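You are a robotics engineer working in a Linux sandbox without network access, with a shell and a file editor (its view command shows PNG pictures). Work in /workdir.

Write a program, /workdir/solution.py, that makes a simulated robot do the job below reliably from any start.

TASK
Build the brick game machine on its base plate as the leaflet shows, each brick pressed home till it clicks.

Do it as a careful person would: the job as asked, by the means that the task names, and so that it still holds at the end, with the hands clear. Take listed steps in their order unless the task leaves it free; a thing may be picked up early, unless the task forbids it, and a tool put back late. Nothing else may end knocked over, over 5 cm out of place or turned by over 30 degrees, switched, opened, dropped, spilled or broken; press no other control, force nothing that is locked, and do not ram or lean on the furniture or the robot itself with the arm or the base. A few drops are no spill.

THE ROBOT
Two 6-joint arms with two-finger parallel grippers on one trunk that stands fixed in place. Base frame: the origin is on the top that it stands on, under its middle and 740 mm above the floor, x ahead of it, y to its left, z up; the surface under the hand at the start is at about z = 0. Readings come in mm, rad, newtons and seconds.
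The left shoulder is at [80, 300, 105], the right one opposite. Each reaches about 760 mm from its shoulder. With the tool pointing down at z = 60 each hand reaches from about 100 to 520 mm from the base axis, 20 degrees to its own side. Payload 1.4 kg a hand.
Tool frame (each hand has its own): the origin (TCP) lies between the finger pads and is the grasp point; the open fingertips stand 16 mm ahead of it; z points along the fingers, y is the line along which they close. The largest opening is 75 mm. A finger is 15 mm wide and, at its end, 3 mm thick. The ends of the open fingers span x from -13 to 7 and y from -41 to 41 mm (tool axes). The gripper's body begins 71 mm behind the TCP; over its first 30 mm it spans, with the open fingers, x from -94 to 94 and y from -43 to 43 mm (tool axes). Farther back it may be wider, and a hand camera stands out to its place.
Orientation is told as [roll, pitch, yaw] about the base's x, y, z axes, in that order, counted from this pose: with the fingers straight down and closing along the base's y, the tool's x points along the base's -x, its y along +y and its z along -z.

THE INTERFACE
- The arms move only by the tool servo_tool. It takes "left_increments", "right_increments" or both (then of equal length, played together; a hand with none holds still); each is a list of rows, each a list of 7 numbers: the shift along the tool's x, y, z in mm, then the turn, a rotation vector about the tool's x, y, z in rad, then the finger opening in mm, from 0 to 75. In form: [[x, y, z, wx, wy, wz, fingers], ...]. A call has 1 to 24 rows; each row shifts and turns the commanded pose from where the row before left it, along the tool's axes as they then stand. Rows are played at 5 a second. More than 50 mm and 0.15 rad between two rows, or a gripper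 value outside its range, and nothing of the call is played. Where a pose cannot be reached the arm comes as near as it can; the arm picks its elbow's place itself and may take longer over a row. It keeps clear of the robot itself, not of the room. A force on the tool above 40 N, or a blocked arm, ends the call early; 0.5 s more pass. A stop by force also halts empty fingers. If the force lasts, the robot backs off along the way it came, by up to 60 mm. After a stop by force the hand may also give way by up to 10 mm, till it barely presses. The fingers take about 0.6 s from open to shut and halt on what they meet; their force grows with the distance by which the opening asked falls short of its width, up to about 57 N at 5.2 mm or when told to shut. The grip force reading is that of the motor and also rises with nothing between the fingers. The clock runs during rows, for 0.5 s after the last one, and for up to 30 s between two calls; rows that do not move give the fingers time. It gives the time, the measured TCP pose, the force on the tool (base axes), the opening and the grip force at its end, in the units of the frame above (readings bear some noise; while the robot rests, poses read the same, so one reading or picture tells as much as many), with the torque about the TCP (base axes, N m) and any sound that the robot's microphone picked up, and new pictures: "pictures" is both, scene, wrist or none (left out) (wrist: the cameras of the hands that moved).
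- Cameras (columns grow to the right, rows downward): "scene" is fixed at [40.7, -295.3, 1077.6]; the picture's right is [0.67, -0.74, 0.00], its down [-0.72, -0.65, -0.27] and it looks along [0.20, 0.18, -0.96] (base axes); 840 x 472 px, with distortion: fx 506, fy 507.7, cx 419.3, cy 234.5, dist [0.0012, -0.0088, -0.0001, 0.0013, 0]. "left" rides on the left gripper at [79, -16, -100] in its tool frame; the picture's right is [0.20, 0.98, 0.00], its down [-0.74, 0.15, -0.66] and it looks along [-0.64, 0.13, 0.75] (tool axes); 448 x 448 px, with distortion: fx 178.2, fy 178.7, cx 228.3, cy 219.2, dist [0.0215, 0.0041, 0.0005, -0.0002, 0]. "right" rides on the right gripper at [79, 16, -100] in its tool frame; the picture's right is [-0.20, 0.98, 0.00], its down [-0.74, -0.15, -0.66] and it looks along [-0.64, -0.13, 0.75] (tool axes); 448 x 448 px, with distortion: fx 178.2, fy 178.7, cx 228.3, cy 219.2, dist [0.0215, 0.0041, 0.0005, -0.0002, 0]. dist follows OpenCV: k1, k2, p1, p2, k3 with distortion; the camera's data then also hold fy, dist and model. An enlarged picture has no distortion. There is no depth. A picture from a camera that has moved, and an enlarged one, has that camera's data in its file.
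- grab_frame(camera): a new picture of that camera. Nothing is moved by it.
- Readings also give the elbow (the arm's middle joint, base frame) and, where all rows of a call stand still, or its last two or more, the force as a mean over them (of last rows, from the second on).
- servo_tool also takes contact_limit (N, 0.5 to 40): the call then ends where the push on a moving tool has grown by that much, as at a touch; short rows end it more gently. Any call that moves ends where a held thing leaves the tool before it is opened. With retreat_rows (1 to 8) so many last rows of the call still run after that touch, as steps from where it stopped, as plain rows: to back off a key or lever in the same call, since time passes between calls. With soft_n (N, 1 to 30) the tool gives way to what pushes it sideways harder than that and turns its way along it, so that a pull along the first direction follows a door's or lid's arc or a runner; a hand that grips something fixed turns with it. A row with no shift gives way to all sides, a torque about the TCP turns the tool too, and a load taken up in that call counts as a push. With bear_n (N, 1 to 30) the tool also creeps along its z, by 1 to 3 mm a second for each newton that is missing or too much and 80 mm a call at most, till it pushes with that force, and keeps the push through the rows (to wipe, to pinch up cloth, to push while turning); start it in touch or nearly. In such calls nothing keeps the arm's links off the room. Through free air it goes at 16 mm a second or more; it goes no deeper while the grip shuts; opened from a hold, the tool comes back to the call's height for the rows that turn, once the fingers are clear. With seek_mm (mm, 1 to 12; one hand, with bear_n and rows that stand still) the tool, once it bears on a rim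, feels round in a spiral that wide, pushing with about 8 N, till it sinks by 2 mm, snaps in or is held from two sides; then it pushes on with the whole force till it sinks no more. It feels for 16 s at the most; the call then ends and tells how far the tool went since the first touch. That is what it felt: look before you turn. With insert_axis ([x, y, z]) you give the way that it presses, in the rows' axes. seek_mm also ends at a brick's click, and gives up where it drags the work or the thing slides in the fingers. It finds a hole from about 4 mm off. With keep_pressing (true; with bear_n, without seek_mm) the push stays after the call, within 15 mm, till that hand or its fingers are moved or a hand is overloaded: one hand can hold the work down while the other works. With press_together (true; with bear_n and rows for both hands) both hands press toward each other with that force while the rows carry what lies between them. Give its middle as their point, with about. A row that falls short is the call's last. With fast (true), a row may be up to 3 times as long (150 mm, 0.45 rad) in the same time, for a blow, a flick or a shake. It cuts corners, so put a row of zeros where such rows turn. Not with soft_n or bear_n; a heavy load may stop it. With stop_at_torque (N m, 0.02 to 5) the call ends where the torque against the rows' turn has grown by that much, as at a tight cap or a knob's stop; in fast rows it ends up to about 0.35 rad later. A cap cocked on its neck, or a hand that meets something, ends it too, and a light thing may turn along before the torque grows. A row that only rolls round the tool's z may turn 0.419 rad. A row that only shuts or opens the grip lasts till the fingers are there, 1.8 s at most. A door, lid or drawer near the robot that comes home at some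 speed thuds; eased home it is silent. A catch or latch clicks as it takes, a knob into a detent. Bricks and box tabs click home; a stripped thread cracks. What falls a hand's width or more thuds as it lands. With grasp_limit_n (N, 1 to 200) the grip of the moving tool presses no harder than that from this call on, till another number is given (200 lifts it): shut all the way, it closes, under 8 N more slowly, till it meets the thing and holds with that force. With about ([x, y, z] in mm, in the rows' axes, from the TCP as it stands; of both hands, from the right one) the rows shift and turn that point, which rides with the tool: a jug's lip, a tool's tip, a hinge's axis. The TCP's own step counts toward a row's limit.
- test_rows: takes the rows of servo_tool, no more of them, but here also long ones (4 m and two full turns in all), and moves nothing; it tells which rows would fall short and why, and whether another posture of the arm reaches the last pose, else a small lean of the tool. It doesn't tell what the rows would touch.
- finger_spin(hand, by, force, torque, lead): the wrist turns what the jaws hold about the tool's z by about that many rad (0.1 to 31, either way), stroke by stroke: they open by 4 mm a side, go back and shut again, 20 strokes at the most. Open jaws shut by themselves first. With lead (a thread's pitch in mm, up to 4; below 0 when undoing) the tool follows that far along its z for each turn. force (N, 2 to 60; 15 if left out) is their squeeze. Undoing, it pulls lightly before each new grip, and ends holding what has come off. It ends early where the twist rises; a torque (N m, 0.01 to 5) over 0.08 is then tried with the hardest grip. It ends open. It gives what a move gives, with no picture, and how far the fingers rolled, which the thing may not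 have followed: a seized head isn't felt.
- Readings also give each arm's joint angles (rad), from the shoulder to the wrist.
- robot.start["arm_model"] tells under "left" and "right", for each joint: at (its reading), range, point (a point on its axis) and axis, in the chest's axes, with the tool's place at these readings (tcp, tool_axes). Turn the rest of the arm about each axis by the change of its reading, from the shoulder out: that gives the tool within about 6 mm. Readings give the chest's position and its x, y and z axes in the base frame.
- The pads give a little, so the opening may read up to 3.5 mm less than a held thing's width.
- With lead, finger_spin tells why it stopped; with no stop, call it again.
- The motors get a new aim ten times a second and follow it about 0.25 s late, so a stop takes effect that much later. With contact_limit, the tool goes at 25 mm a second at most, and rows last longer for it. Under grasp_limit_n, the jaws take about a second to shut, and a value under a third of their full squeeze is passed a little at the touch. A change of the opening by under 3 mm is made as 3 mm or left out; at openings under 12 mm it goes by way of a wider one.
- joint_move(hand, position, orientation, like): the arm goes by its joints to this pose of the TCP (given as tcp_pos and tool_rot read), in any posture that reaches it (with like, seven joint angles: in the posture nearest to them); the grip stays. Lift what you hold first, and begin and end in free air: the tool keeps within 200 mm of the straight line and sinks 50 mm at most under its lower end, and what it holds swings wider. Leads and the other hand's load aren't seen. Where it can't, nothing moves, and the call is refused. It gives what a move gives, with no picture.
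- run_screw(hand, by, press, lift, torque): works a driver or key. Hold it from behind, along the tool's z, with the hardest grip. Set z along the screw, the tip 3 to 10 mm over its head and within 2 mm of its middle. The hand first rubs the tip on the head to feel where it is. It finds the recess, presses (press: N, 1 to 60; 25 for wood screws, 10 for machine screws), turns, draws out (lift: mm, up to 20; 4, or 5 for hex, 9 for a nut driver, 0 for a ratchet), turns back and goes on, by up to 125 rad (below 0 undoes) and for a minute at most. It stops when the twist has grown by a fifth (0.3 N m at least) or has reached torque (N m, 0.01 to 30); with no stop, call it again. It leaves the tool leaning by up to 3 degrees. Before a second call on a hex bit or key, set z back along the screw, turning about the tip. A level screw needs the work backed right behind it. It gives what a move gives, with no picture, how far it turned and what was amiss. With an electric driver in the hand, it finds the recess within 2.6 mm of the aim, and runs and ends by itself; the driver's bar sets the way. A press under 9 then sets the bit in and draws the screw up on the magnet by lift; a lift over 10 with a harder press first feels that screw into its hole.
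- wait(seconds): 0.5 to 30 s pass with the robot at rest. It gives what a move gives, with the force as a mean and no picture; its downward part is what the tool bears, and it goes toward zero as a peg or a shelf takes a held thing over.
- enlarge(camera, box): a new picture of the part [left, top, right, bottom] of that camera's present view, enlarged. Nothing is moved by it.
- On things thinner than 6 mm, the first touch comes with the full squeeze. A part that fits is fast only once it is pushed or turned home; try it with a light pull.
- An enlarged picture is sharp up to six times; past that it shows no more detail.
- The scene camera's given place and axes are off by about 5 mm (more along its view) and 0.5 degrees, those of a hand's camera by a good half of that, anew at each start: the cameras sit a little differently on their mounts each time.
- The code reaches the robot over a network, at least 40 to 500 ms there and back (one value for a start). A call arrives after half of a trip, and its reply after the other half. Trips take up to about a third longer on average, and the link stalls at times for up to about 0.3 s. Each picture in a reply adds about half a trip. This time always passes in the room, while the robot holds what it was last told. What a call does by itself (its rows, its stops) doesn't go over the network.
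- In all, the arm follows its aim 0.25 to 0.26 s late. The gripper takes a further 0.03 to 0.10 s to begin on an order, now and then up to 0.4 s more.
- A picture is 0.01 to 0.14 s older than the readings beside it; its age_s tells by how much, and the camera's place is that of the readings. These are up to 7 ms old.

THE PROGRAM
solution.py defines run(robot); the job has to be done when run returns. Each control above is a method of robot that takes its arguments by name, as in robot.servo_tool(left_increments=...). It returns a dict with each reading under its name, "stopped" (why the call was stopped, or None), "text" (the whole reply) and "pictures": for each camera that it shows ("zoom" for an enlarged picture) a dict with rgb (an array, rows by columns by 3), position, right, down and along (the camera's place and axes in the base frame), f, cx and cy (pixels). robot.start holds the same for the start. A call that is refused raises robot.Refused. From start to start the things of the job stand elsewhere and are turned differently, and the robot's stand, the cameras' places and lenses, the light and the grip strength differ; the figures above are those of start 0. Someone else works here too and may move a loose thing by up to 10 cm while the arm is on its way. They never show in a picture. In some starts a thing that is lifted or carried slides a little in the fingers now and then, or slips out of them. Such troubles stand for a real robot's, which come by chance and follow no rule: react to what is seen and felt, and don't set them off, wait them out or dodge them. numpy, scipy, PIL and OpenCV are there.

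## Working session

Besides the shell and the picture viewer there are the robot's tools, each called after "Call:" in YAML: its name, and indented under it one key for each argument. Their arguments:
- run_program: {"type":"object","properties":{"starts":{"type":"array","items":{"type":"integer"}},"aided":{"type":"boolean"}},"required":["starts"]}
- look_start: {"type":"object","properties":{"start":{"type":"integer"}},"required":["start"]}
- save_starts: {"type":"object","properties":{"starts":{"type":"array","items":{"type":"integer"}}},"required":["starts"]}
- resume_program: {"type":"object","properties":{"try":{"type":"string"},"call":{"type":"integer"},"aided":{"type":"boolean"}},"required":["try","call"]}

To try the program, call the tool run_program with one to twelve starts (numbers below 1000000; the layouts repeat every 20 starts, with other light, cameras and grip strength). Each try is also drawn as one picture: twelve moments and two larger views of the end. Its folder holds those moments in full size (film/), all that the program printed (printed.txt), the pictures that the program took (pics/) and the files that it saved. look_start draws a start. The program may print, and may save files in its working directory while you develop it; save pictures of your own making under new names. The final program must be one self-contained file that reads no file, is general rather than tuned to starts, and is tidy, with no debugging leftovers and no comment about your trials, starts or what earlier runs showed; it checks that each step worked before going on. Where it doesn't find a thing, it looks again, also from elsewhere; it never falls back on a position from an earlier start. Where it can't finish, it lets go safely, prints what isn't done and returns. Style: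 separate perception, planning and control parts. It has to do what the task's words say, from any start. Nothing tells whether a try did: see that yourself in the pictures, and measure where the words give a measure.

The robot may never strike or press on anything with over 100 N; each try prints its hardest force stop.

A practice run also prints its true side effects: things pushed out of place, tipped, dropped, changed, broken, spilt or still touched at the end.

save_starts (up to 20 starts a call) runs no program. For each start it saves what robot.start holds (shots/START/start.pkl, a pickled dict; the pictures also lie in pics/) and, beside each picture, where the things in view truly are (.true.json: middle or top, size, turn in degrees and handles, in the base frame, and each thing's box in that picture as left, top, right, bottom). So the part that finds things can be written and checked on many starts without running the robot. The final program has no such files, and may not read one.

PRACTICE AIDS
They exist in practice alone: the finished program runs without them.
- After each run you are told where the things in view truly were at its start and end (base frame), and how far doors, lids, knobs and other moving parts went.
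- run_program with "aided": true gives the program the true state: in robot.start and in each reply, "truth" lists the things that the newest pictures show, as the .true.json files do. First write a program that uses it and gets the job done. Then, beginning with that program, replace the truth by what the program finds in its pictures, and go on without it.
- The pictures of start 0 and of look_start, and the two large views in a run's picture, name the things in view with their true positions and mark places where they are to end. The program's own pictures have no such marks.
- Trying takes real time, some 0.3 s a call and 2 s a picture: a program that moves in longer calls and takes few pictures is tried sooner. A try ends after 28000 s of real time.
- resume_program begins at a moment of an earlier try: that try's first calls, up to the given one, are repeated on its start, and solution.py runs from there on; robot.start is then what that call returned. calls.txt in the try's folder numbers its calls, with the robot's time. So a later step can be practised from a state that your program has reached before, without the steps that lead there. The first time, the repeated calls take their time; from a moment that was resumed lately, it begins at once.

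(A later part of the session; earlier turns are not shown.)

```bash
cd /workdir && ls && wc -l src/*.py && cat mk.sh && cat src/35_find.py
```

```text
mk.sh
pics
runs
shots
solution.py
src
start0
tmp
    18 src/00_head.py
   102 src/10_geometry.py
   126 src/15_arm_model.py
    99 src/20_kit.py
   293 src/30_edges.py
   165 src/33_world.py
   182 src/35_find.py
    68 src/36_calibrate.py
    98 src/37_track.py
   250 src/50_space.py
   297 src/55_grasps.py
   244 src/60_arm.py
   206 src/65_station.py
   125 src/70_handling.py
   204 src/75_seating.py
   164 src/80_job.py
  2641 total
cat src/[0-8]*.py tmp/xlib.py tmp/x.py > solution.py


# =============================================================================
# Perception: finding the board and the things on the table
# =============================================================================

def chroma(picture):
    """Logarithms of brightness, of red over green and of blue over green."""
    red, green, blue = np.log(picture.smooth + 8).transpose(2, 0, 1)
    return green, red - green, blue - green


def morph(mask, operation, width):
    if width > 25:
        small = cv2.resize(np.float32(mask), None, fx=0.5, fy=0.5, interpolation=cv2.INTER_AREA) > 0.4
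        return cv2.resize(np.float32(morph(small, operation, width / 2)), mask.shape[::-1]) > 0.5
    disc = cv2.getStructuringElement(cv2.MORPH_ELLIPSE, (max(3, int(width) | 1),) * 2)
    return cv2.morphologyEx(mask.astype(np.uint8), operation, disc) > 0


def colour_masks(picture, hidden, scale):
    """Where each colour shows. Neutral pieces stand out from table and board by their shade or their studs."""
    light, red, blue = chroma(picture)
    tint = red + 0.52 * blue - 0.045
    tint -= np.median(np.append(tint[np.abs(tint) < 0.14], 0))
    yellow = (blue < -0.62) & (red < 0.75)
    rosy = (tint > 0.13) & ~morph(yellow, cv2.MORPH_DILATE, 2 * scale)
    purple = morph(morph(rosy & (blue > 0.45 * red), cv2.MORPH_OPEN, 3), cv2.MORPH_DILATE, 30 * scale)
    purple &= rosy & ((red < 0.75) | (blue > 0.45 * red))
    masks = {"purple": purple, "red": rosy & ~purple, "teal": (tint < -0.13) & (red < 0.05), "yellow": yellow}
    masks = {colour: morph(morph(mask, cv2.MORPH_OPEN, 3), cv2.MORPH_CLOSE, 6 * scale) for colour, mask in masks.items()}
    vivid = np.any(list(masks.values()), 0)
    rough = cv2.morphologyEx(light, cv2.MORPH_GRADIENT, np.ones((max(3, int(2 * scale)),) * 2)) > 0.16
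    bright = light > np.percentile(light, 50)
    dimness = np.median(light[bright]) - light
    cool = red - blue < np.percentile((red - blue)[bright], 85) - 0.22
    free = ~morph(vivid, cv2.MORPH_DILATE, 4 * scale) & ~hidden
    for colour, shade in (("black", dimness > 1.05), ("white", False), ("grey", cool & (dimness > 0.2))):
        solid = morph(morph((rough | shade) & free, cv2.MORPH_CLOSE, 12 * scale), cv2.MORPH_OPEN, 8 * scale)
        masks[colour] = morph(solid, cv2.MORPH_ERODE, 2 * scale) & ~vivid
    masks["grey"] = morph(morph(masks["grey"], cv2.MORPH_CLOSE, 20 * scale), cv2.MORPH_OPEN, 14 * scale)
    return masks


def find_board(pictures, plate, cell=3.0):
    """The board's rectangle around the base plate, placed where the colour turns warmest across its edges."""
    corner = np.array([0.0, -900.0])
    grid = np.moveaxis(np.mgrid[0:700 / cell, 0:1800 / cell], 0, -1) * cell + corner
    grid = np.dstack([grid, np.full(grid.shape[:2], BOARD_HEIGHT)])
    votes = np.zeros(grid.shape[:2], np.float32)
    for picture in pictures:
        light, red, blue = chroma(picture)
        plain = (light > np.median(light) - 0.4) & (np.abs(red + 0.52 * blue) < 0.2) & (blue > -0.55)
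        pixels = picture.project(apply(inverse(picture.frame), grid))
        weight = np.float32(picture.contains(pixels) & (sample(np.float32(plain), pixels) > 0.5))
        warmth = sample(red - blue, pixels) * weight
        votes += warmth - weight * cv2.blur(warmth, (11, 11)) / (cv2.blur(weight, (11, 11)) + 1e-6)
    shape = np.pad(np.ones(np.round(BOARD_SIZE / cell).astype(int), np.float32), 6)
    match = cv2.matchTemplate(votes, shape - cv2.blur(shape, (11, 11)), cv2.TM_CCORR)
    lows = corner + (np.indices(match.shape).reshape(2, -1).T + 5.5) * cell
    around_plate = (np.abs(lows + BOARD_SIZE / 2 - plate.centre[:2]) < BOARD_SIZE * [0.5, 0.25]).all(1)
    low = lows[np.where(around_plate, match.ravel(), -np.inf).argmax()]
    return Board(low, low + BOARD_SIZE)


class Finder:
    """Finds things in a picture: patches of colour suggest poses, and the edges decide among them."""

    def __init__(self, picture, board, obstacles=()):
        self.picture, self.board, self.to_camera = picture, board, inverse(picture.frame)
        coarse = np.moveaxis(np.mgrid[2:picture.size[1]:4, 2:picture.size[0]:4][::-1], 0, -1)
        ground = apply(self.to_camera, picture.on_level(coarse.reshape(-1, 2), 0))
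        screens = picture.screens + [solid.moved(self.to_camera) for solid in obstacles]
        shadows = [solid.blocks(ground, ORIGIN, 2) for solid in screens]
        self.screens = [solid for solid, shadow in zip(screens, shadows) if shadow.any()]
        hidden = np.any(shadows, 0) | (norm(ground) > 700)
        self.hidden = cv2.resize(np.uint8(hidden).reshape(coarse.shape[:2]), picture.size) > 0
        self.masks = colour_masks(picture, self.hidden, self.scale(picture.on_level(picture.size / 2, BOARD_HEIGHT)))

    def scale(self, point):
        return self.picture.f / np.clip(apply(self.to_camera, point)[2], 60, 600)

    def pixels(self, frame, points):
        return self.picture.project(apply(self.to_camera @ frame, points))

    def silhouette(self, thing, margin=0):
        image = np.zeros(self.hidden.shape, np.uint8)
        for corners in thing.shape.lumps:
            cv2.fillConvexPoly(image, cv2.convexHull(np.int32(self.pixels(thing.frame, corners) * 4)), 1, shift=2)
        return morph(image, cv2.MORPH_DILATE, 2 * margin * self.scale(thing.centre)) if margin else image > 0

    def mask(self, shape):
        return np.any([self.masks[part.kind.colour] for part in shape.parts], 0) & ~self.hidden

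    def find(self, shapes, about=None):
        """All things of these shapes, which share their colours; about limits the heading."""
        left, found = self.mask(shapes[0]), []
        while True:
            count, labels, stats, _ = cv2.connectedComponentsWithStats(np.uint8(morph(left, cv2.MORPH_OPEN, 5)))
            if count == 1:
                return found
            index = 1 + stats[1:, cv2.CC_STAT_AREA].argmax()
            patch = labels == index
            thing = self._identify(shapes, patch, about)
            if thing and self.silhouette(thing).sum() < 0.7 * patch.sum():
                thing = self._identify(shapes, patch & self.silhouette(thing, 5), about) or thing
                thing.score -= 0.15 * self._cut_off(patch)
            if thing is None:
                left &= ~patch
            else:
                found.append(thing)
                left &= ~self.silhouette(thing, 2.5)

    def _cut_off(self, patch):
        return np.pad(self.hidden[1:-1, 1:-1], 1, constant_values=True)[morph(patch, cv2.MORPH_DILATE, 3)].any()

    def _guesses(self, shapes, middle, about):
        """Ways that a thing may rest with its centre at the pixel."""
        for shape in shapes:
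            supports = self.board.supports(self.picture.on_level(middle, 15)) if self.board else [(BOARD_HEIGHT, ORIGIN)]
            for rest, (level, lean) in itertools.product(shape.rests, supports):
                place = shift(self.picture.on_level(middle, level + rest.height)) @ turn(lean)
                for angle in rest.headings if about is None else about + np.arange(-0.7, 0.75, 0.1):
                    yield shape, rest, level, place @ turn(Z * angle) @ rest.frame

    def _ranked(self, shapes, patch, middle, about):
        """The guesses, each slid to where it covers the patch best; the best of each sort comes first."""
        shrink = min(1.0, 28 / np.sqrt(patch.sum()))
        left, top, width, height = cv2.boundingRect(np.uint8(patch))
        border = 30 if self._cut_off(patch) else 7
        origin = np.array([left, top]) * shrink - border
        worth = cv2.warpAffine(np.float32(np.where(patch, 1, self.hidden - 1.0)), np.c_[np.eye(2) * shrink, -origin],
                               (int(width * shrink) + 2 * border, int(height * shrink) + 2 * border))
        best = {}
        for shape, rest, level, frame in self._guesses(shapes, middle, about):
            hull = cv2.convexHull(np.float32(self.pixels(frame, shape.extremes) * shrink))[:, 0]
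            size = np.ptp(hull, axis=0).astype(int)[::-1] + 2
            if (size > worth.shape).any():
                continue
            stencil = cv2.fillConvexPoly(np.zeros(size, np.float32), np.int32((hull - hull.min(0)) * 4), 1, shift=2)
            _, gain, _, at = cv2.minMaxLoc(cv2.matchTemplate(worth, stencil, cv2.TM_CCORR))
            centre = apply(frame, shape.centre)
            slid = self.picture.on_level(middle + (at + origin - hull.min(0)) / shrink, centre[2])
            sort = shape, id(rest), level, rest.headings[-1] > 4 and frame[1, 0] + frame[1, 2] > 0
            if gain > best.get(sort, (0,))[0]:
                best[sort] = gain, shape, rest, level, shift(slid - centre) @ frame
        ranked = sorted(best.values(), key=lambda entry: -entry[0] * (1 - entry[2].rarity / 2))
        return [entry[1:] for entry in ranked[:8] if entry[0] > 0.75 * ranked[0][0]]

    def _identify(self, shapes, patch, about):
        spots = self.picture.on_level(np.argwhere(patch)[:, ::-1], 15)
        areas = apply(self.to_camera, spots)[:, 2] ** 3 / self.picture.f ** 2 / self.picture.frame[2, 3]
        place = areas @ spots / areas.sum()
        if not 110 < areas.sum() < 60000 or place[0] < 0 or self.board and self.board.before_leaflet(place) < 0:
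            return None
        things = []
        for shape, rest, level, frame in self._ranked(shapes, patch, self.pixels(pose(), place), about):
            tilt = 0.05 if self.board is None else 0.12 if 0 < level < BOARD_HEIGHT else 0.012
            covariance = spread([3, 3, 2 if self.board else 12], [tilt, tilt, 0.1], shape.centre, frame[:3, :3].T)
            fit = Fitter(self.picture, shape.outline, self.screens).fit(self.to_camera @ frame, covariance, 2)
            thing = Thing(shape, self.picture.frame @ fit.frame)
            inside, around = self.silhouette(thing), self.silhouette(thing, 5)
            overlap = (inside & patch).sum() / max(1, ((inside | patch & around) & ~self.hidden).sum())
            in_view = self.picture.contains(self.pixels(thing.frame, shape.extremes)).mean()
            in_view *= 1 - (around & self.hidden).sum() / max(1, around.sum())
            off_rest = norm((thing.frame - frame)[2] @ np.c_[np.eye(4, 3) * 0.5 / (tilt + 0.05), [*shape.centre / 5, 1 / 5]])
            if rest.rarity == 0:
                studs = 0.15 * ((fit.score if fit.rim_score is None else fit.rim_score) - 0.7)
            else:
                studs = 0 if fit.rim_score is None else 0.3 * (min(fit.rim_score, 0.6) - 0.3)
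            thing.score = (overlap + fit.score) / 2 + studs - rest.rarity / 2 - 0.04 * off_rest ** 2 * bool(self.board)
            thing.notes = overlap, fit.score, fit.rim_score, in_view, level
            if overlap > 0.45 and fit.score > 0.3 and self._shade_suits(shape.kind.colour, inside, around):
                things.append((thing.score - rest.rarity / 2 - 0.1 * (1 - in_view), thing, 1 - in_view))
        _, thing, unseen = max(things, key=lambda entry: entry[0], default=(0, None, 0))
        if thing:
            thing.score -= unseen * (0.3 if thing.kind is BASE_PLATE else 0.7)
        return thing

    def _shade_suits(self, colour, inside, around):
        light = self.picture.smooth[..., 1]
        return colour != "white" or np.percentile(light[inside], 75) > 0.75 * np.median(light[around & ~inside])
```

```bash
cd /workdir && cat src/20_kit.py
```

```text
# =============================================================================
# The kit and the leaflet
# =============================================================================

PITCH = 16.0
BRICK_HEIGHT = 19.2
PLATE_HEIGHT = 6.4
SLOPE_LIP = 6.9
SIDE_PLAY = 0.3
WALL = 3.0
STUD_HEIGHT = 4.05
STUD_RADIUS = 4.7
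HOLE_RADIUS = 2.88
STUD_CAPTURE = 0.85
BOARD_HEIGHT = 9.0
BOARD_SIZE = np.array([300.0, 800.0])


class Kind:
    """A sort of piece. Its frame lies in the middle of its foot, x along it and z up."""

    def __init__(self, name, colour, length, width, height, form="box"):
        self.name, self.colour, self.height, self.form = name, colour, height, form
        self.look = colour, length, width, form
        self.half = np.array([length, width]) * PITCH / 2 - SIDE_PLAY
        a, b = self.half
        corners = box([-a, -b, 0], [a, b, height])
        self.studs = np.array([[(i - (length - 1) / 2) * PITCH, (j - (width - 1) / 2) * PITCH, height]
                               for i in range(length) for j in range(width)])
        self.symmetry = 4 if length == width else 2
        if form == "slope":
            profile = [(-b, 0), (-b, SLOPE_LIP), (0, height), (b, height), (b, 0)]
            corners = [(x, y, z) for x in (-a, a) for y, z in profile]
            self.studs = self.studs[self.studs[:, 1] > 0]
            self.symmetry = 1
        elif form == "round":
            corners = np.concatenate([ring(24) * (a - 0.15) + level * Z for level in (0, height)])
            self.symmetry = 24
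        self.solid = Solid(corners)
        self.hollow = Solid(self.solid.corners * [*1 - WALL / self.half, 0.5])
        self.centre = height / 2 * Z
        stud_tops = self.studs[:, None] + ring(8) * (STUD_RADIUS - 0.5) + STUD_HEIGHT * Z
        self.extremes = np.r_[self.solid.corners, stud_tops.reshape(-1, 3)]


BASE_PLATE = Kind("grey base plate", "grey", 6, 6, PLATE_HEIGHT)
PURPLE_2X4 = Kind("purple 2x4 brick", "purple", 4, 2, BRICK_HEIGHT)
PURPLE_1X4 = Kind("purple 1x4 brick", "purple", 4, 1, BRICK_HEIGHT)
PURPLE_1X2 = Kind("purple 1x2 brick", "purple", 2, 1, BRICK_HEIGHT)
PURPLE_PLATE = Kind("purple 2x4 plate", "purple", 4, 2, PLATE_HEIGHT)
BLACK_2X2 = Kind("black 2x2 brick", "black", 2, 2, BRICK_HEIGHT)
BLACK_PLATE = Kind("black 2x4 plate", "black", 4, 2, PLATE_HEIGHT)
TEAL_2X4 = Kind("teal 2x4 brick", "teal", 4, 2, BRICK_HEIGHT)
TEAL_SLOPE = Kind("teal sloped brick", "teal", 4, 2, BRICK_HEIGHT, "slope")
YELLOW_2X4 = Kind("yellow 2x4 brick", "yellow", 4, 2, BRICK_HEIGHT)
WHITE_PLATE = Kind("white 1x2 plate", "white", 2, 1, PLATE_HEIGHT)
RED_ROUND = Kind("red round brick", "red", 1, 1, BRICK_HEIGHT, "round")


@dataclass(eq=False)
class Part:
    """A piece at its place in the frame of the base plate."""
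    kind: Kind
    frame: np.ndarray
    step: int = 0


def leaflet_part(step, kind, columns, rows, bricks_below, plates_below=0):
    """Columns count 0 to 5 from the left, rows 0 to 5 from the machine's front."""
    position = [(np.mean(columns) - 2.5) * PITCH, (np.mean(rows) - 2.5) * PITCH,
                bricks_below * BRICK_HEIGHT + (1 + plates_below) * PLATE_HEIGHT]
    runs_backward = np.ptp(rows) > np.ptp(columns)
    return Part(kind, pose(rot(Z * np.pi / 2 * runs_backward), position), step)


# Within a step the rear piece comes first, so that the front one does not hide it from the camera.
LEAFLET = (
    Part(BASE_PLATE, pose(), 1),
    leaflet_part(2, PURPLE_2X4, (1, 4), (3, 4), 0),
    leaflet_part(2, PURPLE_2X4, (1, 4), (1, 2), 0),
    leaflet_part(3, PURPLE_2X4, (1, 4), (3, 4), 1),
    leaflet_part(3, BLACK_2X2, (2, 3), (1, 2), 1),
    leaflet_part(4, PURPLE_1X2, (1, 1), (1, 2), 1),
    leaflet_part(4, PURPLE_1X2, (4, 4), (1, 2), 1),
    leaflet_part(5, PURPLE_2X4, (1, 2), (1, 4), 2),
    leaflet_part(5, PURPLE_2X4, (3, 4), (1, 4), 2),
    leaflet_part(6, PURPLE_1X4, (1, 4), (4, 4), 3),
    leaflet_part(6, TEAL_SLOPE, (1, 4), (2, 3), 3),
    leaflet_part(7, BLACK_PLATE, (1, 4), (0, 1), 3),
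    leaflet_part(8, WHITE_PLATE, (3, 4), (0, 0), 3, 1),
    leaflet_part(8, RED_ROUND, (1, 1), (0, 0), 3, 1),
    leaflet_part(9, TEAL_2X4, (1, 4), (3, 4), 4),
    leaflet_part(10, PURPLE_1X4, (1, 4), (4, 4), 5),
    leaflet_part(10, YELLOW_2X4, (1, 4), (2, 3), 5),
    leaflet_part(11, PURPLE_PLATE, (1, 4), (3, 4), 6),
)
KIT = collections.Counter(part.kind for part in LEAFLET[1:])
```

```bash
cd /workdir && cat src/00_head.py src/10_geometry.py src/15_arm_model.py src/30_edges.py
```

```text
"""Builds the brick game machine of the leaflet on its base plate.

Lengths are in mm, angles in rad, forces in N. A pose is a 4 x 4 matrix; a
twist is a shift followed by a rotation vector, both in the axes of the pose
that it changes.
"""
import collections
import contextlib
import functools
import itertools
import re
from dataclasses import dataclass, field, replace

import cv2
import numpy as np
from scipy.optimize import least_squares
from scipy.spatial import ConvexHull
from scipy.spatial.transform import Rotation


# =============================================================================
# Geometry
# =============================================================================

X, Y, Z = np.eye(3)
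ORIGIN = np.zeros(3)


def rot(vector):
    return cv2.Rodrigues(np.asarray(vector, float))[0]


def rotvec(matrix):
    return Rotation.from_matrix(matrix).as_rotvec()


def pose(rotation=None, position=ORIGIN):
    result = np.eye(4)
    if rotation is not None:
        result[:3, :3] = rotation
    result[:3, 3] = position
    return result


def shift(vector):
    return pose(None, vector)


def turn(vector):
    return pose(rot(vector))


def inverse(frame):
    return pose(frame[:3, :3].T, -frame[:3, :3].T @ frame[:3, 3])


def apply(frame, points):
    return np.asarray(points) @ frame[:3, :3].T + frame[:3, 3]


def twisted(frame, twist):
    return frame @ pose(rot(twist[3:]), twist[:3])


def twist_between(start, end):
    step = inverse(start) @ end
    return np.r_[step[:3, 3], rotvec(step[:3, :3])]


def norm(vectors):
    return np.linalg.norm(vectors, axis=-1)


def unit(vectors):
    return vectors / np.maximum(norm(vectors), 1e-9)[..., None]


def wrap(angle, period=2 * np.pi):
    return (angle + period / 2) % period - period / 2


def heading(frame):
    return np.arctan2(frame[1, 0], frame[0, 0])


def ring(count):
    angles = (np.arange(count) + 0.5) * 2 * np.pi / count
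    return np.c_[np.cos(angles), np.sin(angles), np.zeros(count)]


def box(low, high):
    return np.array(list(itertools.product(*zip(low, high))), float)


class Solid:
    """A convex body, given by its corners and the planes of its faces."""

    def __init__(self, corners, planes=None):
        self.corners = np.asarray(corners, float)
        if planes is None:
            planes = np.unique(ConvexHull(self.corners).equations.round(6) + 0.0, axis=0)
        self.planes = planes

    def moved(self, frame):
        normals = self.planes[:, :3] @ frame[:3, :3].T
        return Solid(apply(frame, self.corners), np.c_[normals, self.planes[:, 3] - normals @ frame[:3, 3]])

    def distance(self, points):
        """How far the points lie outside of the farthest face plane."""
        return (points @ self.planes[:, :3].T + self.planes[:, 3]).max(-1)

    def blocks(self, points, eye, margin):
        """Whether the body, grown by the margin, lies between the points and the eye."""
        height = points @ self.planes[:, :3].T + self.planes[:, 3] - margin
        slope = (eye - points) @ self.planes[:, :3].T
        slope[np.abs(slope) < 1e-9] = 1e-9
        crossing = -height / slope
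        enter = np.where(slope < 0, crossing, 0).max(1)
        leave = np.where(slope > 0, crossing, 1).min(1)
        return np.maximum(enter, 0) < np.minimum(leave, 1)


# =============================================================================
# Models of the arms and grippers
# =============================================================================

HANDS = {"left": 1, "right": -1}
MOVING_JOINTS = [0, 1, 3, 4, 5, 6]
JOINT_STIFFNESS = np.array([80, 80, 80, 10, 10, 10]) * 1e3
TOOL_DOWN = np.diag([-1.0, 1.0, -1.0])
FULL_OPENING = 75.0
TIP = 16.0
PADS = (TIP - 3) * Z
FINGER_SECTIONS = [(TIP, -5.5, 2.4), (-7.0, -23.3, 6.8), (-42.0, -58.0, 23.0), (-52.0, -95.0, 28.0)]


class Chain:
    """Kinematics of one arm: a turning base, three pitch joints, a sideways wrist joint and a roll."""

    def __init__(self, model, chest, side):
        at = np.array(model["at"])[MOVING_JOINTS]
        base, shoulder, elbow, wrist, hinge, roll = np.array(model["point"])[MOVING_JOINTS] + chest
        hinge_axis = unit(np.array(model["axis"][MOVING_JOINTS[4]]))
        crossing = hinge + hinge_axis * ((roll - hinge) @ hinge_axis)
        self.mirror = -side
        self.limits = np.array(model["range"])[MOVING_JOINTS]
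        self.base = np.r_[base[:2], shoulder[2]]
        self.shoulder = norm(shoulder - self.base)
        self.upper_arm, self.forearm, self.wrist = norm(elbow - shoulder), norm(wrist - elbow), norm(crossing - wrist)
        self.crook = np.arccos((wrist - elbow)[2] / self.forearm) - at[1] - at[2]
        self.tool = np.array(model["tool_axes"]) @ (np.array(model["tcp"]) + chest - crossing)

    def skeleton(self, q):
        """A point on each joint's axis, the axes, and the tool's pose."""
        facing = rot(Z * self.mirror * q[0])
        ahead, across = facing[:, 0], facing[:, 1]
        points = [self.base, self.base + ahead * self.shoulder]
        for length, angle in ((self.upper_arm, q[1]), (self.forearm, q[1] + q[2] + self.crook),
                              (self.wrist, q[1] + q[2] + q[3])):
            points.append(points[-1] + length * (ahead * np.sin(angle) + Z * np.cos(angle)))
        wrist = facing @ rot(Y * (q[1] + q[2] + q[3]))
        tool = wrist @ rot(X * self.mirror * (q[4] - np.pi / 2)) @ rot(Z * self.mirror * q[5])
        axes = [Z * self.mirror, across, across, across, wrist[:, 0] * self.mirror, tool[:, 2] * self.mirror]
        return np.array(points + points[-1:]), np.array(axes), pose(tool, points[-1] + tool @ self.tool)

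    def forward(self, q):
        return self.skeleton(q)[2]

    def jacobian(self, q, point=ORIGIN):
        """How a point of the tool frame moves and turns with the joints, in base axes."""
        points, axes, tool = self.skeleton(q)
        return np.c_[np.cross(axes, apply(tool, point) - points), axes].T

    def solve(self, tool):
        """Joint angles for a tool pose with the elbow up, or None if it is too far or too near."""
        x, y, z = apply(tool, -self.tool) - self.base
        bearing = np.arctan2(y, x)
        local = rot(-Z * bearing) @ tool[:3, :3]
        sideways = np.arcsin(np.clip(-local[1, 2], -1, 1))
        pitch = np.arctan2(local[0, 2], local[2, 2]) % (2 * np.pi)
        roll = heading(rot(-X * sideways) @ rot(-Y * pitch) @ local)
        out = np.hypot(x, y) - self.shoulder - self.wrist * np.sin(pitch)
        up = z - self.wrist * np.cos(pitch)
        cosine = (out ** 2 + up ** 2 - self.upper_arm ** 2 - self.forearm ** 2) / (2 * self.upper_arm * self.forearm)
        if abs(cosine) > 1:
            return None
        bend = np.arccos(cosine)
        lean = np.arctan2(out, up) - np.arctan2(self.forearm * np.sin(bend), self.upper_arm + self.forearm * cosine)
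        elbow = bend - self.crook
        return np.array([self.mirror * bearing, lean, elbow, pitch - lean - elbow,
                         np.pi / 2 + self.mirror * sideways, self.mirror * roll])

    def swings_steeply(self, point):
        """Whether the shoulder moves a point mainly up and down, which it does not close to the arm's foot."""
        return norm((point - self.base)[:2]) > 185

    def slack(self, q):
        """Angle left to the nearest joint limit; a nearly straight elbow counts as one."""
        if q is None:
            return -1.0
        return min((q - self.limits[:, 0]).min(), (self.limits[:, 1] - q).min(), q[2] + self.crook - 0.3)


def tool_pose(position, yaw=0.0, pitch=0.0, roll=0.0):
    return pose(rot(Z * yaw) @ rot(Y * pitch) @ rot(X * roll) @ TOOL_DOWN, position)


def finger_solids(opening, sections=3):
    """Both fingers in the tool frame, section by section from the tips."""
    return [Solid([(x, side * (opening / 2 + y), z) for z, back, thickness in FINGER_SECTIONS[k:k + 2]
                   for x in (back, 6.5) for y in (0, thickness)])
            for k in range(sections) for side in (-1, 1)]


class Calibration:
    """Where tool and hand camera truly are, given the motors' angles and the way each last pushed."""

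    GEAR_PLAY = np.array([2.4, 0.8, 0.6, 2.0, 1.7, 1.2]) * 1e-3
    SAG_PER_MM = np.array([0, 8, 10, 0, 0, 0]) * 1e-3 / 300
    USUAL_ERROR = np.array([4.5, 5.0, 3.0, 0.025, 0.04, 0.045])
    HAND_CENTRE = np.array([-44.0, 0, -130.0])

    def __init__(self, chain, mount):
        self.chain = chain
        middle = chain.solve(tool_pose(chain.base + [290, 0, -25]))
        self._usual_offsets = np.linalg.solve(chain.jacobian(middle), np.diag(self.USUAL_ERROR))
        self.set_mount(mount)

    def set_mount(self, mount):
        self._measured_mount = mount
        self.adjust(np.zeros(9))

    def adjust(self, values):
        """Takes the tool's error amid the workspace, then a turn of the camera about the fingertips, in usual sizes."""
        self.offsets = self._usual_offsets @ values[:6]
        self.mount = shift(TIP * Z) @ turn(values[6:] * 0.004) @ shift(-TIP * Z) @ self._measured_mount

    def deviation(self, q):
        return self.offsets - self.SAG_PER_MM * self.chain.jacobian(q, self.HAND_CENTRE)[2]

    def tool(self, q, push=0.0):
        return self.chain.forward(q + self.deviation(q) - self.GEAR_PLAY * push)

    def solve(self, tool):
        q = self.chain.solve(tool)
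        return None if q is None else q - self.deviation(q)


# =============================================================================
# Perception: fitting brick models to the edges in a picture
# =============================================================================

EDGE, SMOOTH, HOLLOW, RIM, STUD_FOOT = range(5)
DIRECTIONS = 16


def camera_frame(data):
    return pose(rot(rotvec(np.array([data["right"], data["down"], data["along"]]).T)), data["position"])


class Picture:
    """An enlarged picture with its camera's pose and the solids, in the camera's axes, that screen its view."""

    def __init__(self, data, frame, screens=()):
        self.frame, self.screens = frame, list(screens)
        self.rgb = np.ascontiguousarray(data["rgb"])
        self.f = data["f"]
        self.centre = np.array([data["cx"], data["cy"]])
        self.size = np.array(self.rgb.shape[1::-1])
        self.smooth = cv2.GaussianBlur(self.rgb.astype(np.float32), (0, 0), 0.8)
        self.slopes = [cv2.Sobel(self.smooth, -1, *order, scale=1 / 8) for order in ((1, 0), (0, 1))]
        self.grain = max(0.25, float(np.median(norm(self.slopes[0][::3, ::3]))))
        self._edge_maps = {}

    def halved(self):
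        cx, cy = (self.centre - 0.5) / 2
        small = cv2.resize(self.rgb, None, fx=0.5, fy=0.5, interpolation=cv2.INTER_AREA)
        return Picture({"rgb": small, "f": self.f / 2, "cx": cx, "cy": cy}, self.frame, self.screens)

    def project(self, points):
        """Pixels of points given in the camera's axes."""
        return points[..., :2] / np.maximum(points[..., 2:], 1.0) * self.f + self.centre

    def rays(self, pixels):
        flat = (np.asarray(pixels, float) - self.centre) / self.f
        return np.concatenate([flat, np.ones_like(flat[..., :1])], -1)

    def on_level(self, pixels, height):
        """Where the rays of the pixels meet a level plane of the base frame."""
        rays = self.rays(pixels) @ self.frame[:3, :3].T
        return self.frame[:3, 3] + rays * (height - self.frame[2, 3]) / np.minimum(rays[..., 2:], -1e-3)

    def contains(self, pixels, margin=2):
        return ((pixels >= margin) & (pixels <= self.size - 1 - margin)).all(-1)

    def motion(self, frame, points):
        """Pixels of a body's points, and how they change with a twist of the body."""
        seen = apply(frame, points)
        by_shift = np.zeros((len(points), 2, 3))
        by_shift[:, 0, 0] = by_shift[:, 1, 1] = 1
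        by_shift[:, :, 2] = -seen[:, :2] / seen[:, 2:]
        by_shift = by_shift @ frame[:3, :3] * (self.f / seen[:, 2])[:, None, None]
        return self.project(seen), np.concatenate([by_shift, np.cross(points[:, None], by_shift)], 2)

    def sureness(self, slope, colour):
        """From 0 to 1: how clearly a slope of colour stands out from grain and shading."""
        level = 2.2 * self.grain + 0.012 * colour.mean(-1)
        return slope ** 2 / (slope ** 2 + level ** 2)

    def edge_maps(self, blur):
        """Nearness of edges: a map for each direction of brightening, then for each line direction."""
        if blur not in self._edge_maps:
            dx, dy = self.slopes
            angle = 0.5 * np.arctan2(2 * (dx * dy).sum(2), (dx * dx - dy * dy).sum(2))
            across = dx * np.cos(angle)[..., None] + dy * np.sin(angle)[..., None]
            slope = norm(across)
            rows, columns = np.indices(slope.shape, np.float32)
            crest = np.ones(slope.shape, bool)
            for side in (-1, 1):
                crest &= slope >= cv2.remap(slope, columns + side * np.cos(angle), rows + side * np.sin(angle),
                                            cv2.INTER_LINEAR)
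            weight = crest * self.sureness(slope, self.smooth) ** 2
            angle = angle + np.float32(np.pi) * (across.sum(2) < 0)
            maps = []
            for index in range(DIRECTIONS):
                agreement = np.clip(1.5 - np.abs(wrap(angle * (DIRECTIONS / 2 / np.pi) - index, DIRECTIONS)), 0, 1)
                maps.append(cv2.GaussianBlur(weight * agreement, (0, 0), blur) * blur * 2.5)
            maps = np.array(maps)
            maps = np.minimum(np.r_[maps, maps[:DIRECTIONS // 2] + maps[DIRECTIONS // 2:]], 1)
            maps[:, [0, -1]] = maps[:, :, [0, -1]] = 0
            self._edge_maps[blur] = maps
        return self._edge_maps[blur]


@dataclass(eq=False)
class View:
    """What a hand camera took, with the arm's state at that time."""
    data: dict
    calibration: Calibration
    q: np.ndarray
    push: np.ndarray
    opening: float

    @property
    def camera(self):
        return self.calibration.tool(self.q, self.push) @ self.calibration.mount

    def picture(self):
        fingers = [solid.moved(inverse(self.calibration.mount)) for solid in finger_solids(self.opening)]
        return Picture(self.data, self.camera, fingers)


def sample(image, pixels):
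    pixels = pixels.astype(np.float32)
    return cv2.remap(image, pixels[..., 0], pixels[..., 1], cv2.INTER_CUBIC, borderMode=cv2.BORDER_REPLICATE)


class Outline:
    """Points along the edges and stud rims of joined bodies; seams within one colour are left out."""

    def __init__(self, solids, colours, studs=np.zeros((0, 3)), hollow=None):
        self.solids = solids
        self.studs = studs[np.min([solid.distance(studs + Z) for solid in solids], 0) > 0]
        rows = []
        for solid, colour in zip(solids, colours):
            rows += self._edges(solid, [other for other, c in zip(solids, colours) if c == colour and other is not solid])
        for stud, outward in itertools.product(self.studs, ring(12)):
            along = np.cross(Z, outward)
            rows.append([*stud + outward * HOLE_RADIUS + STUD_HEIGHT * Z, *along, *Z, *Z, RIM])
            rows.append([*stud + outward * STUD_RADIUS, *along, *outward, *Z, STUD_FOOT])
        if hollow:
            rows += [[*row[:6], *-Z, *-Z, HOLLOW] for row in self._edges(hollow, []) if abs(row[2]) < 0.01]
        rows = np.array(rows)
        self.points, self.along, self.face_a, self.face_b = np.split(rows[:, :12], 4, 1)
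        self.sort = rows[:, 12].astype(int)

    @classmethod
    def of_parts(cls, parts):
        return cls([part.kind.solid.moved(part.frame) for part in parts], [part.kind.colour for part in parts],
                   np.concatenate([apply(part.frame, part.kind.studs) for part in parts]), parts[0].kind.hollow)

    @classmethod
    def of_fingertips(cls, opening):
        outline = cls(finger_solids(opening, 1), ["black", "black"])
        outline.sort[:] = SMOOTH
        return outline

    @staticmethod
    def _edges(solid, alike):
        on_face = np.abs(solid.corners @ solid.planes[:, :3].T + solid.planes[:, 3]) < 1e-3
        for i, j in itertools.combinations(range(len(solid.corners)), 2):
            faces = solid.planes[on_face[i] & on_face[j], :3]
            if len(faces) < 2:
                continue
            span = solid.corners[j] - solid.corners[i]
            count = max(1, round(norm(span) / 2.2))
            points = solid.corners[i] + np.outer((np.arange(count) + 0.5) / count, span)
            for other in alike:
                points = points[other.distance(points) > 0.5]
            for point in points:
                yield [*point, *unit(span), *faces[0], *faces[1], SMOOTH if faces[0] @ faces[1] > 0.9 else EDGE]

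    def visible(self, frame, screens=()):
        """Indices of the points in sight; the frame and the screening solids are in the camera's axes."""
        eye = inverse(frame)[:3, 3]
        view = unit(eye - self.points)
        a, b = (view * self.face_a).sum(1), (view * self.face_b).sum(1)
        facing = np.choose(self.sort, [np.maximum(a, b) > 0.04, a * b < 0, a > 0.25, a > 0.35, (a > 0.2) & (b > 0.2)])
        index = np.flatnonzero(facing)
        for solid in self.solids:
            index = index[~solid.blocks(self.points[index], eye, -0.05)]
        for solid in screens:
            index = index[~solid.blocks(apply(frame, self.points[index]), ORIGIN, 1.0)]
        offset = self.points[index, None] - self.studs
        ray = view[index, None]
        rise = np.where(np.abs(ray[..., 2]) < 1e-6, 1e-6, ray[..., 2])
        ends = np.sort([-offset[..., 2] / rise, (STUD_HEIGHT - 0.3 - offset[..., 2]) / rise], 0)
        nearest = -(offset * ray)[..., :2].sum(2) / np.maximum((ray[..., :2] ** 2).sum(2), 1e-9)
        nearest = np.clip(nearest, np.maximum(ends[0], 1.0), ends[1])
        behind_stud = (ends[1] > 1.0) & (norm((offset + nearest[..., None] * ray)[..., :2]) < STUD_RADIUS + 0.15)
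        return index[~behind_stud.any(1)]


@dataclass
class Fit:
    frame: np.ndarray        # the body in the camera's axes
    score: float             # share of its outline that lies on edges
    rim_score: float = None  # the same for the rims of studs and hollow foot, where some are in sight


class Fitter:
    """Finds the pose of an outline in a picture, from a guess with given standard deviations."""

    def __init__(self, picture, outline, screens=()):
        self.picture, self.outline, self.screens = picture, outline, screens

    def _layout(self, frame, index=None):
        """Visible points: indices, pixels, pixel motion and normals (outward at the studs)."""
        if index is None:
            index = self.outline.visible(frame, self.screens)
            index = index[self.picture.contains(self.picture.project(apply(frame, self.outline.points[index])))]
        pixels, motion = self.picture.motion(frame, self.outline.points[index])
        along = unit(np.einsum("nij,nj->ni", motion[:, :, :3], self.outline.along[index]))
        return index, pixels, motion, along[:, ::-1] * [-1, 1]

    def search(self, frame, covariance, keep=3):
        """The best distinct poses among many drawn around the guess."""
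        index, pixels, motion, normals = self._layout(frame)
        if len(index) < 12:
            return [frame]
        random = np.random.default_rng(0)
        chosen = random.permutation(len(index))[:220]
        pixels, motion, normals = pixels[chosen], motion[chosen], normals[chosen]
        layer = np.round(np.arctan2(normals[:, 1], normals[:, 0]) * DIRECTIONS / 2 / np.pi).astype(int) % DIRECTIONS
        layer = np.where(self.outline.sort[index[chosen]] >= RIM, layer, DIRECTIONS + layer % (DIRECTIONS // 2))
        root = np.linalg.cholesky(covariance)
        _, reach, axes = np.linalg.svd((motion @ root).reshape(-1, 6) / np.sqrt(len(pixels)), full_matrices=False)
        root = root @ axes.T
        effect = (motion @ root).astype(np.float32)
        width, height = self.picture.size
        maps = self.picture.edge_maps(2.0).ravel()

        def merit(draws):
            single = draws.astype(np.float32)
            u = np.clip(single @ effect[:, 0].T + np.float32(pixels[:, 0] + 0.5), 0, width - 1).astype(np.int32)
            v = np.clip(single @ effect[:, 1].T + np.float32(pixels[:, 1] + 0.5), 0, height - 1).astype(np.int32)
            return maps[(layer * height + v) * width + u].mean(1) - 0.004 * (draws ** 2).sum(1)

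        count = int(np.clip(np.prod(1 + reach / 1.5) * 6, 300, 12000))
        draws = np.r_[np.zeros((1, 6)), random.normal(size=(count, 6)) * np.where(reach > 2, 1.2, 0.5)]
        merits = merit(draws)
        best = np.argsort(-merits)[:24]
        draws, merits = draws[best], merits[best]
        for step in (3, 2.5, 2, 1.5, 1.2, 1, 0.7, 0.5):
            trials = draws[:, None] + random.normal(size=(len(draws), 24, 6)) * np.minimum(0.6 * step / reach, 0.6)
            trials[:, 0] = draws
            results = merit(trials.reshape(-1, 6)).reshape(len(draws), -1)
            draws, merits = trials[np.arange(len(draws)), results.argmax(1)], results.max(1)
        distinct = []
        for draw in draws[np.argsort(-merits)]:
            if all(norm((draw - other) * reach) > 3 for other in distinct):
                distinct.append(draw)
        return [twisted(frame, root @ draw) for draw in distinct[:keep]]

    def _crossings(self, index, pixels, normals, reach):
        """Edges that cross the normals: for each its point's number, its offset and its sureness."""
        steps = np.arange(-reach, reach + 0.01, 0.5)
        line = pixels[:, None] + normals[:, None] * steps[:, None]
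        dx, dy = (sample(image, line) for image in self.picture.slopes)
        nx, ny = normals.T[..., None, None]
        across = dx * nx + dy * ny
        slope, aslant = norm(across), norm(dx * ny - dy * nx)
        wrong_way = (self.outline.sort[index] >= RIM)[:, None] & (across.sum(2) < 0)
        weight = self.picture.sureness(slope, sample(self.picture.smooth, line)) ** 2 * ~wrong_way
        weight *= np.exp(-(aslant / (0.6 * slope + 1e-6)) ** 2)
        owner, step = np.nonzero((slope[:, 1:-1] > slope[:, :-2]) & (slope[:, 1:-1] >= slope[:, 2:]))
        before, peak, after = (slope[owner, step + k] for k in range(3))
        offset = steps[step + 1] + 0.25 * (after - before) / (2 * peak - before - after)
        return owner, offset, weight[owner, step + 1]

    def refine(self, frame, guess, covariance):
        stiffness = np.linalg.inv(covariance)
        for widths in ((2.0, 1.6, 1.3, 1.0), (1.0, 0.8, 0.6, 0.6, 0.5, 0.5, 0.5)):
            index, pixels, motion, normals = self._layout(frame)
            if len(index) < 12:
                return Fit(frame, 0.0)
            owner, offset, sureness = self._crossings(index, pixels, normals, round(3 * widths[0]))
            effect = np.einsum("ni,nij->nj", normals, motion)[owner]
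            strayed, twist = twist_between(guess, frame), np.zeros(6)
            for width in widths:
                weight = sureness * np.exp(-0.5 * ((offset - effect @ twist) / width) ** 2)
                weight /= np.bincount(owner, weight, len(index))[owner] + 0.2
                information = effect.T @ (effect * weight[:, None]) / width ** 2
                twist = np.linalg.solve(information + stiffness,
                                        effect.T @ (weight * offset) / width ** 2 - stiffness @ strayed)
            frame = twisted(frame, twist)
        match = np.zeros(len(index))
        np.maximum.at(match, owner, np.sqrt(sureness) * np.exp(-0.5 * ((offset - effect @ twist) / 0.7) ** 2))
        rims = np.isin(self.outline.sort[index], (RIM, HOLLOW))
        return Fit(frame, match.mean(), match[rims].mean() if rims.sum() > 5 else None)

    def fit(self, guess, covariance, keep=3):
        """Searches in a smaller picture first where the guess may be off by many pixels."""
        scale = self.picture.f / max(guess[2, 3], 1)
        if scale > 2.2 and scale * np.sqrt(covariance[0, 0] + covariance[1, 1]) > 9:
            coarse = Fitter(self.picture.halved, self.outline, self.screens)
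            starts = [coarse.refine(start, guess, covariance).frame for start in coarse.search(guess, covariance, keep)]
        else:
            starts = self.search(guess, covariance, keep)
        best = max((self.refine(start, guess, covariance) for start in starts), key=lambda fit: fit.score)
        return self.refine(best.frame, guess, covariance)


def spread(shifts, turns, about=ORIGIN, axes=np.eye(3)):
    """Covariance of a twist from standard deviations of shifts and of turns about a point, along the axes."""
    lever = np.kron(np.eye(2), axes)
    lever[:3, 3:] = np.cross(about, axes.T).T
    return lever @ np.diag(np.r_[np.ones(3) * shifts, np.ones(3) * turns] ** 2) @ lever.T
```

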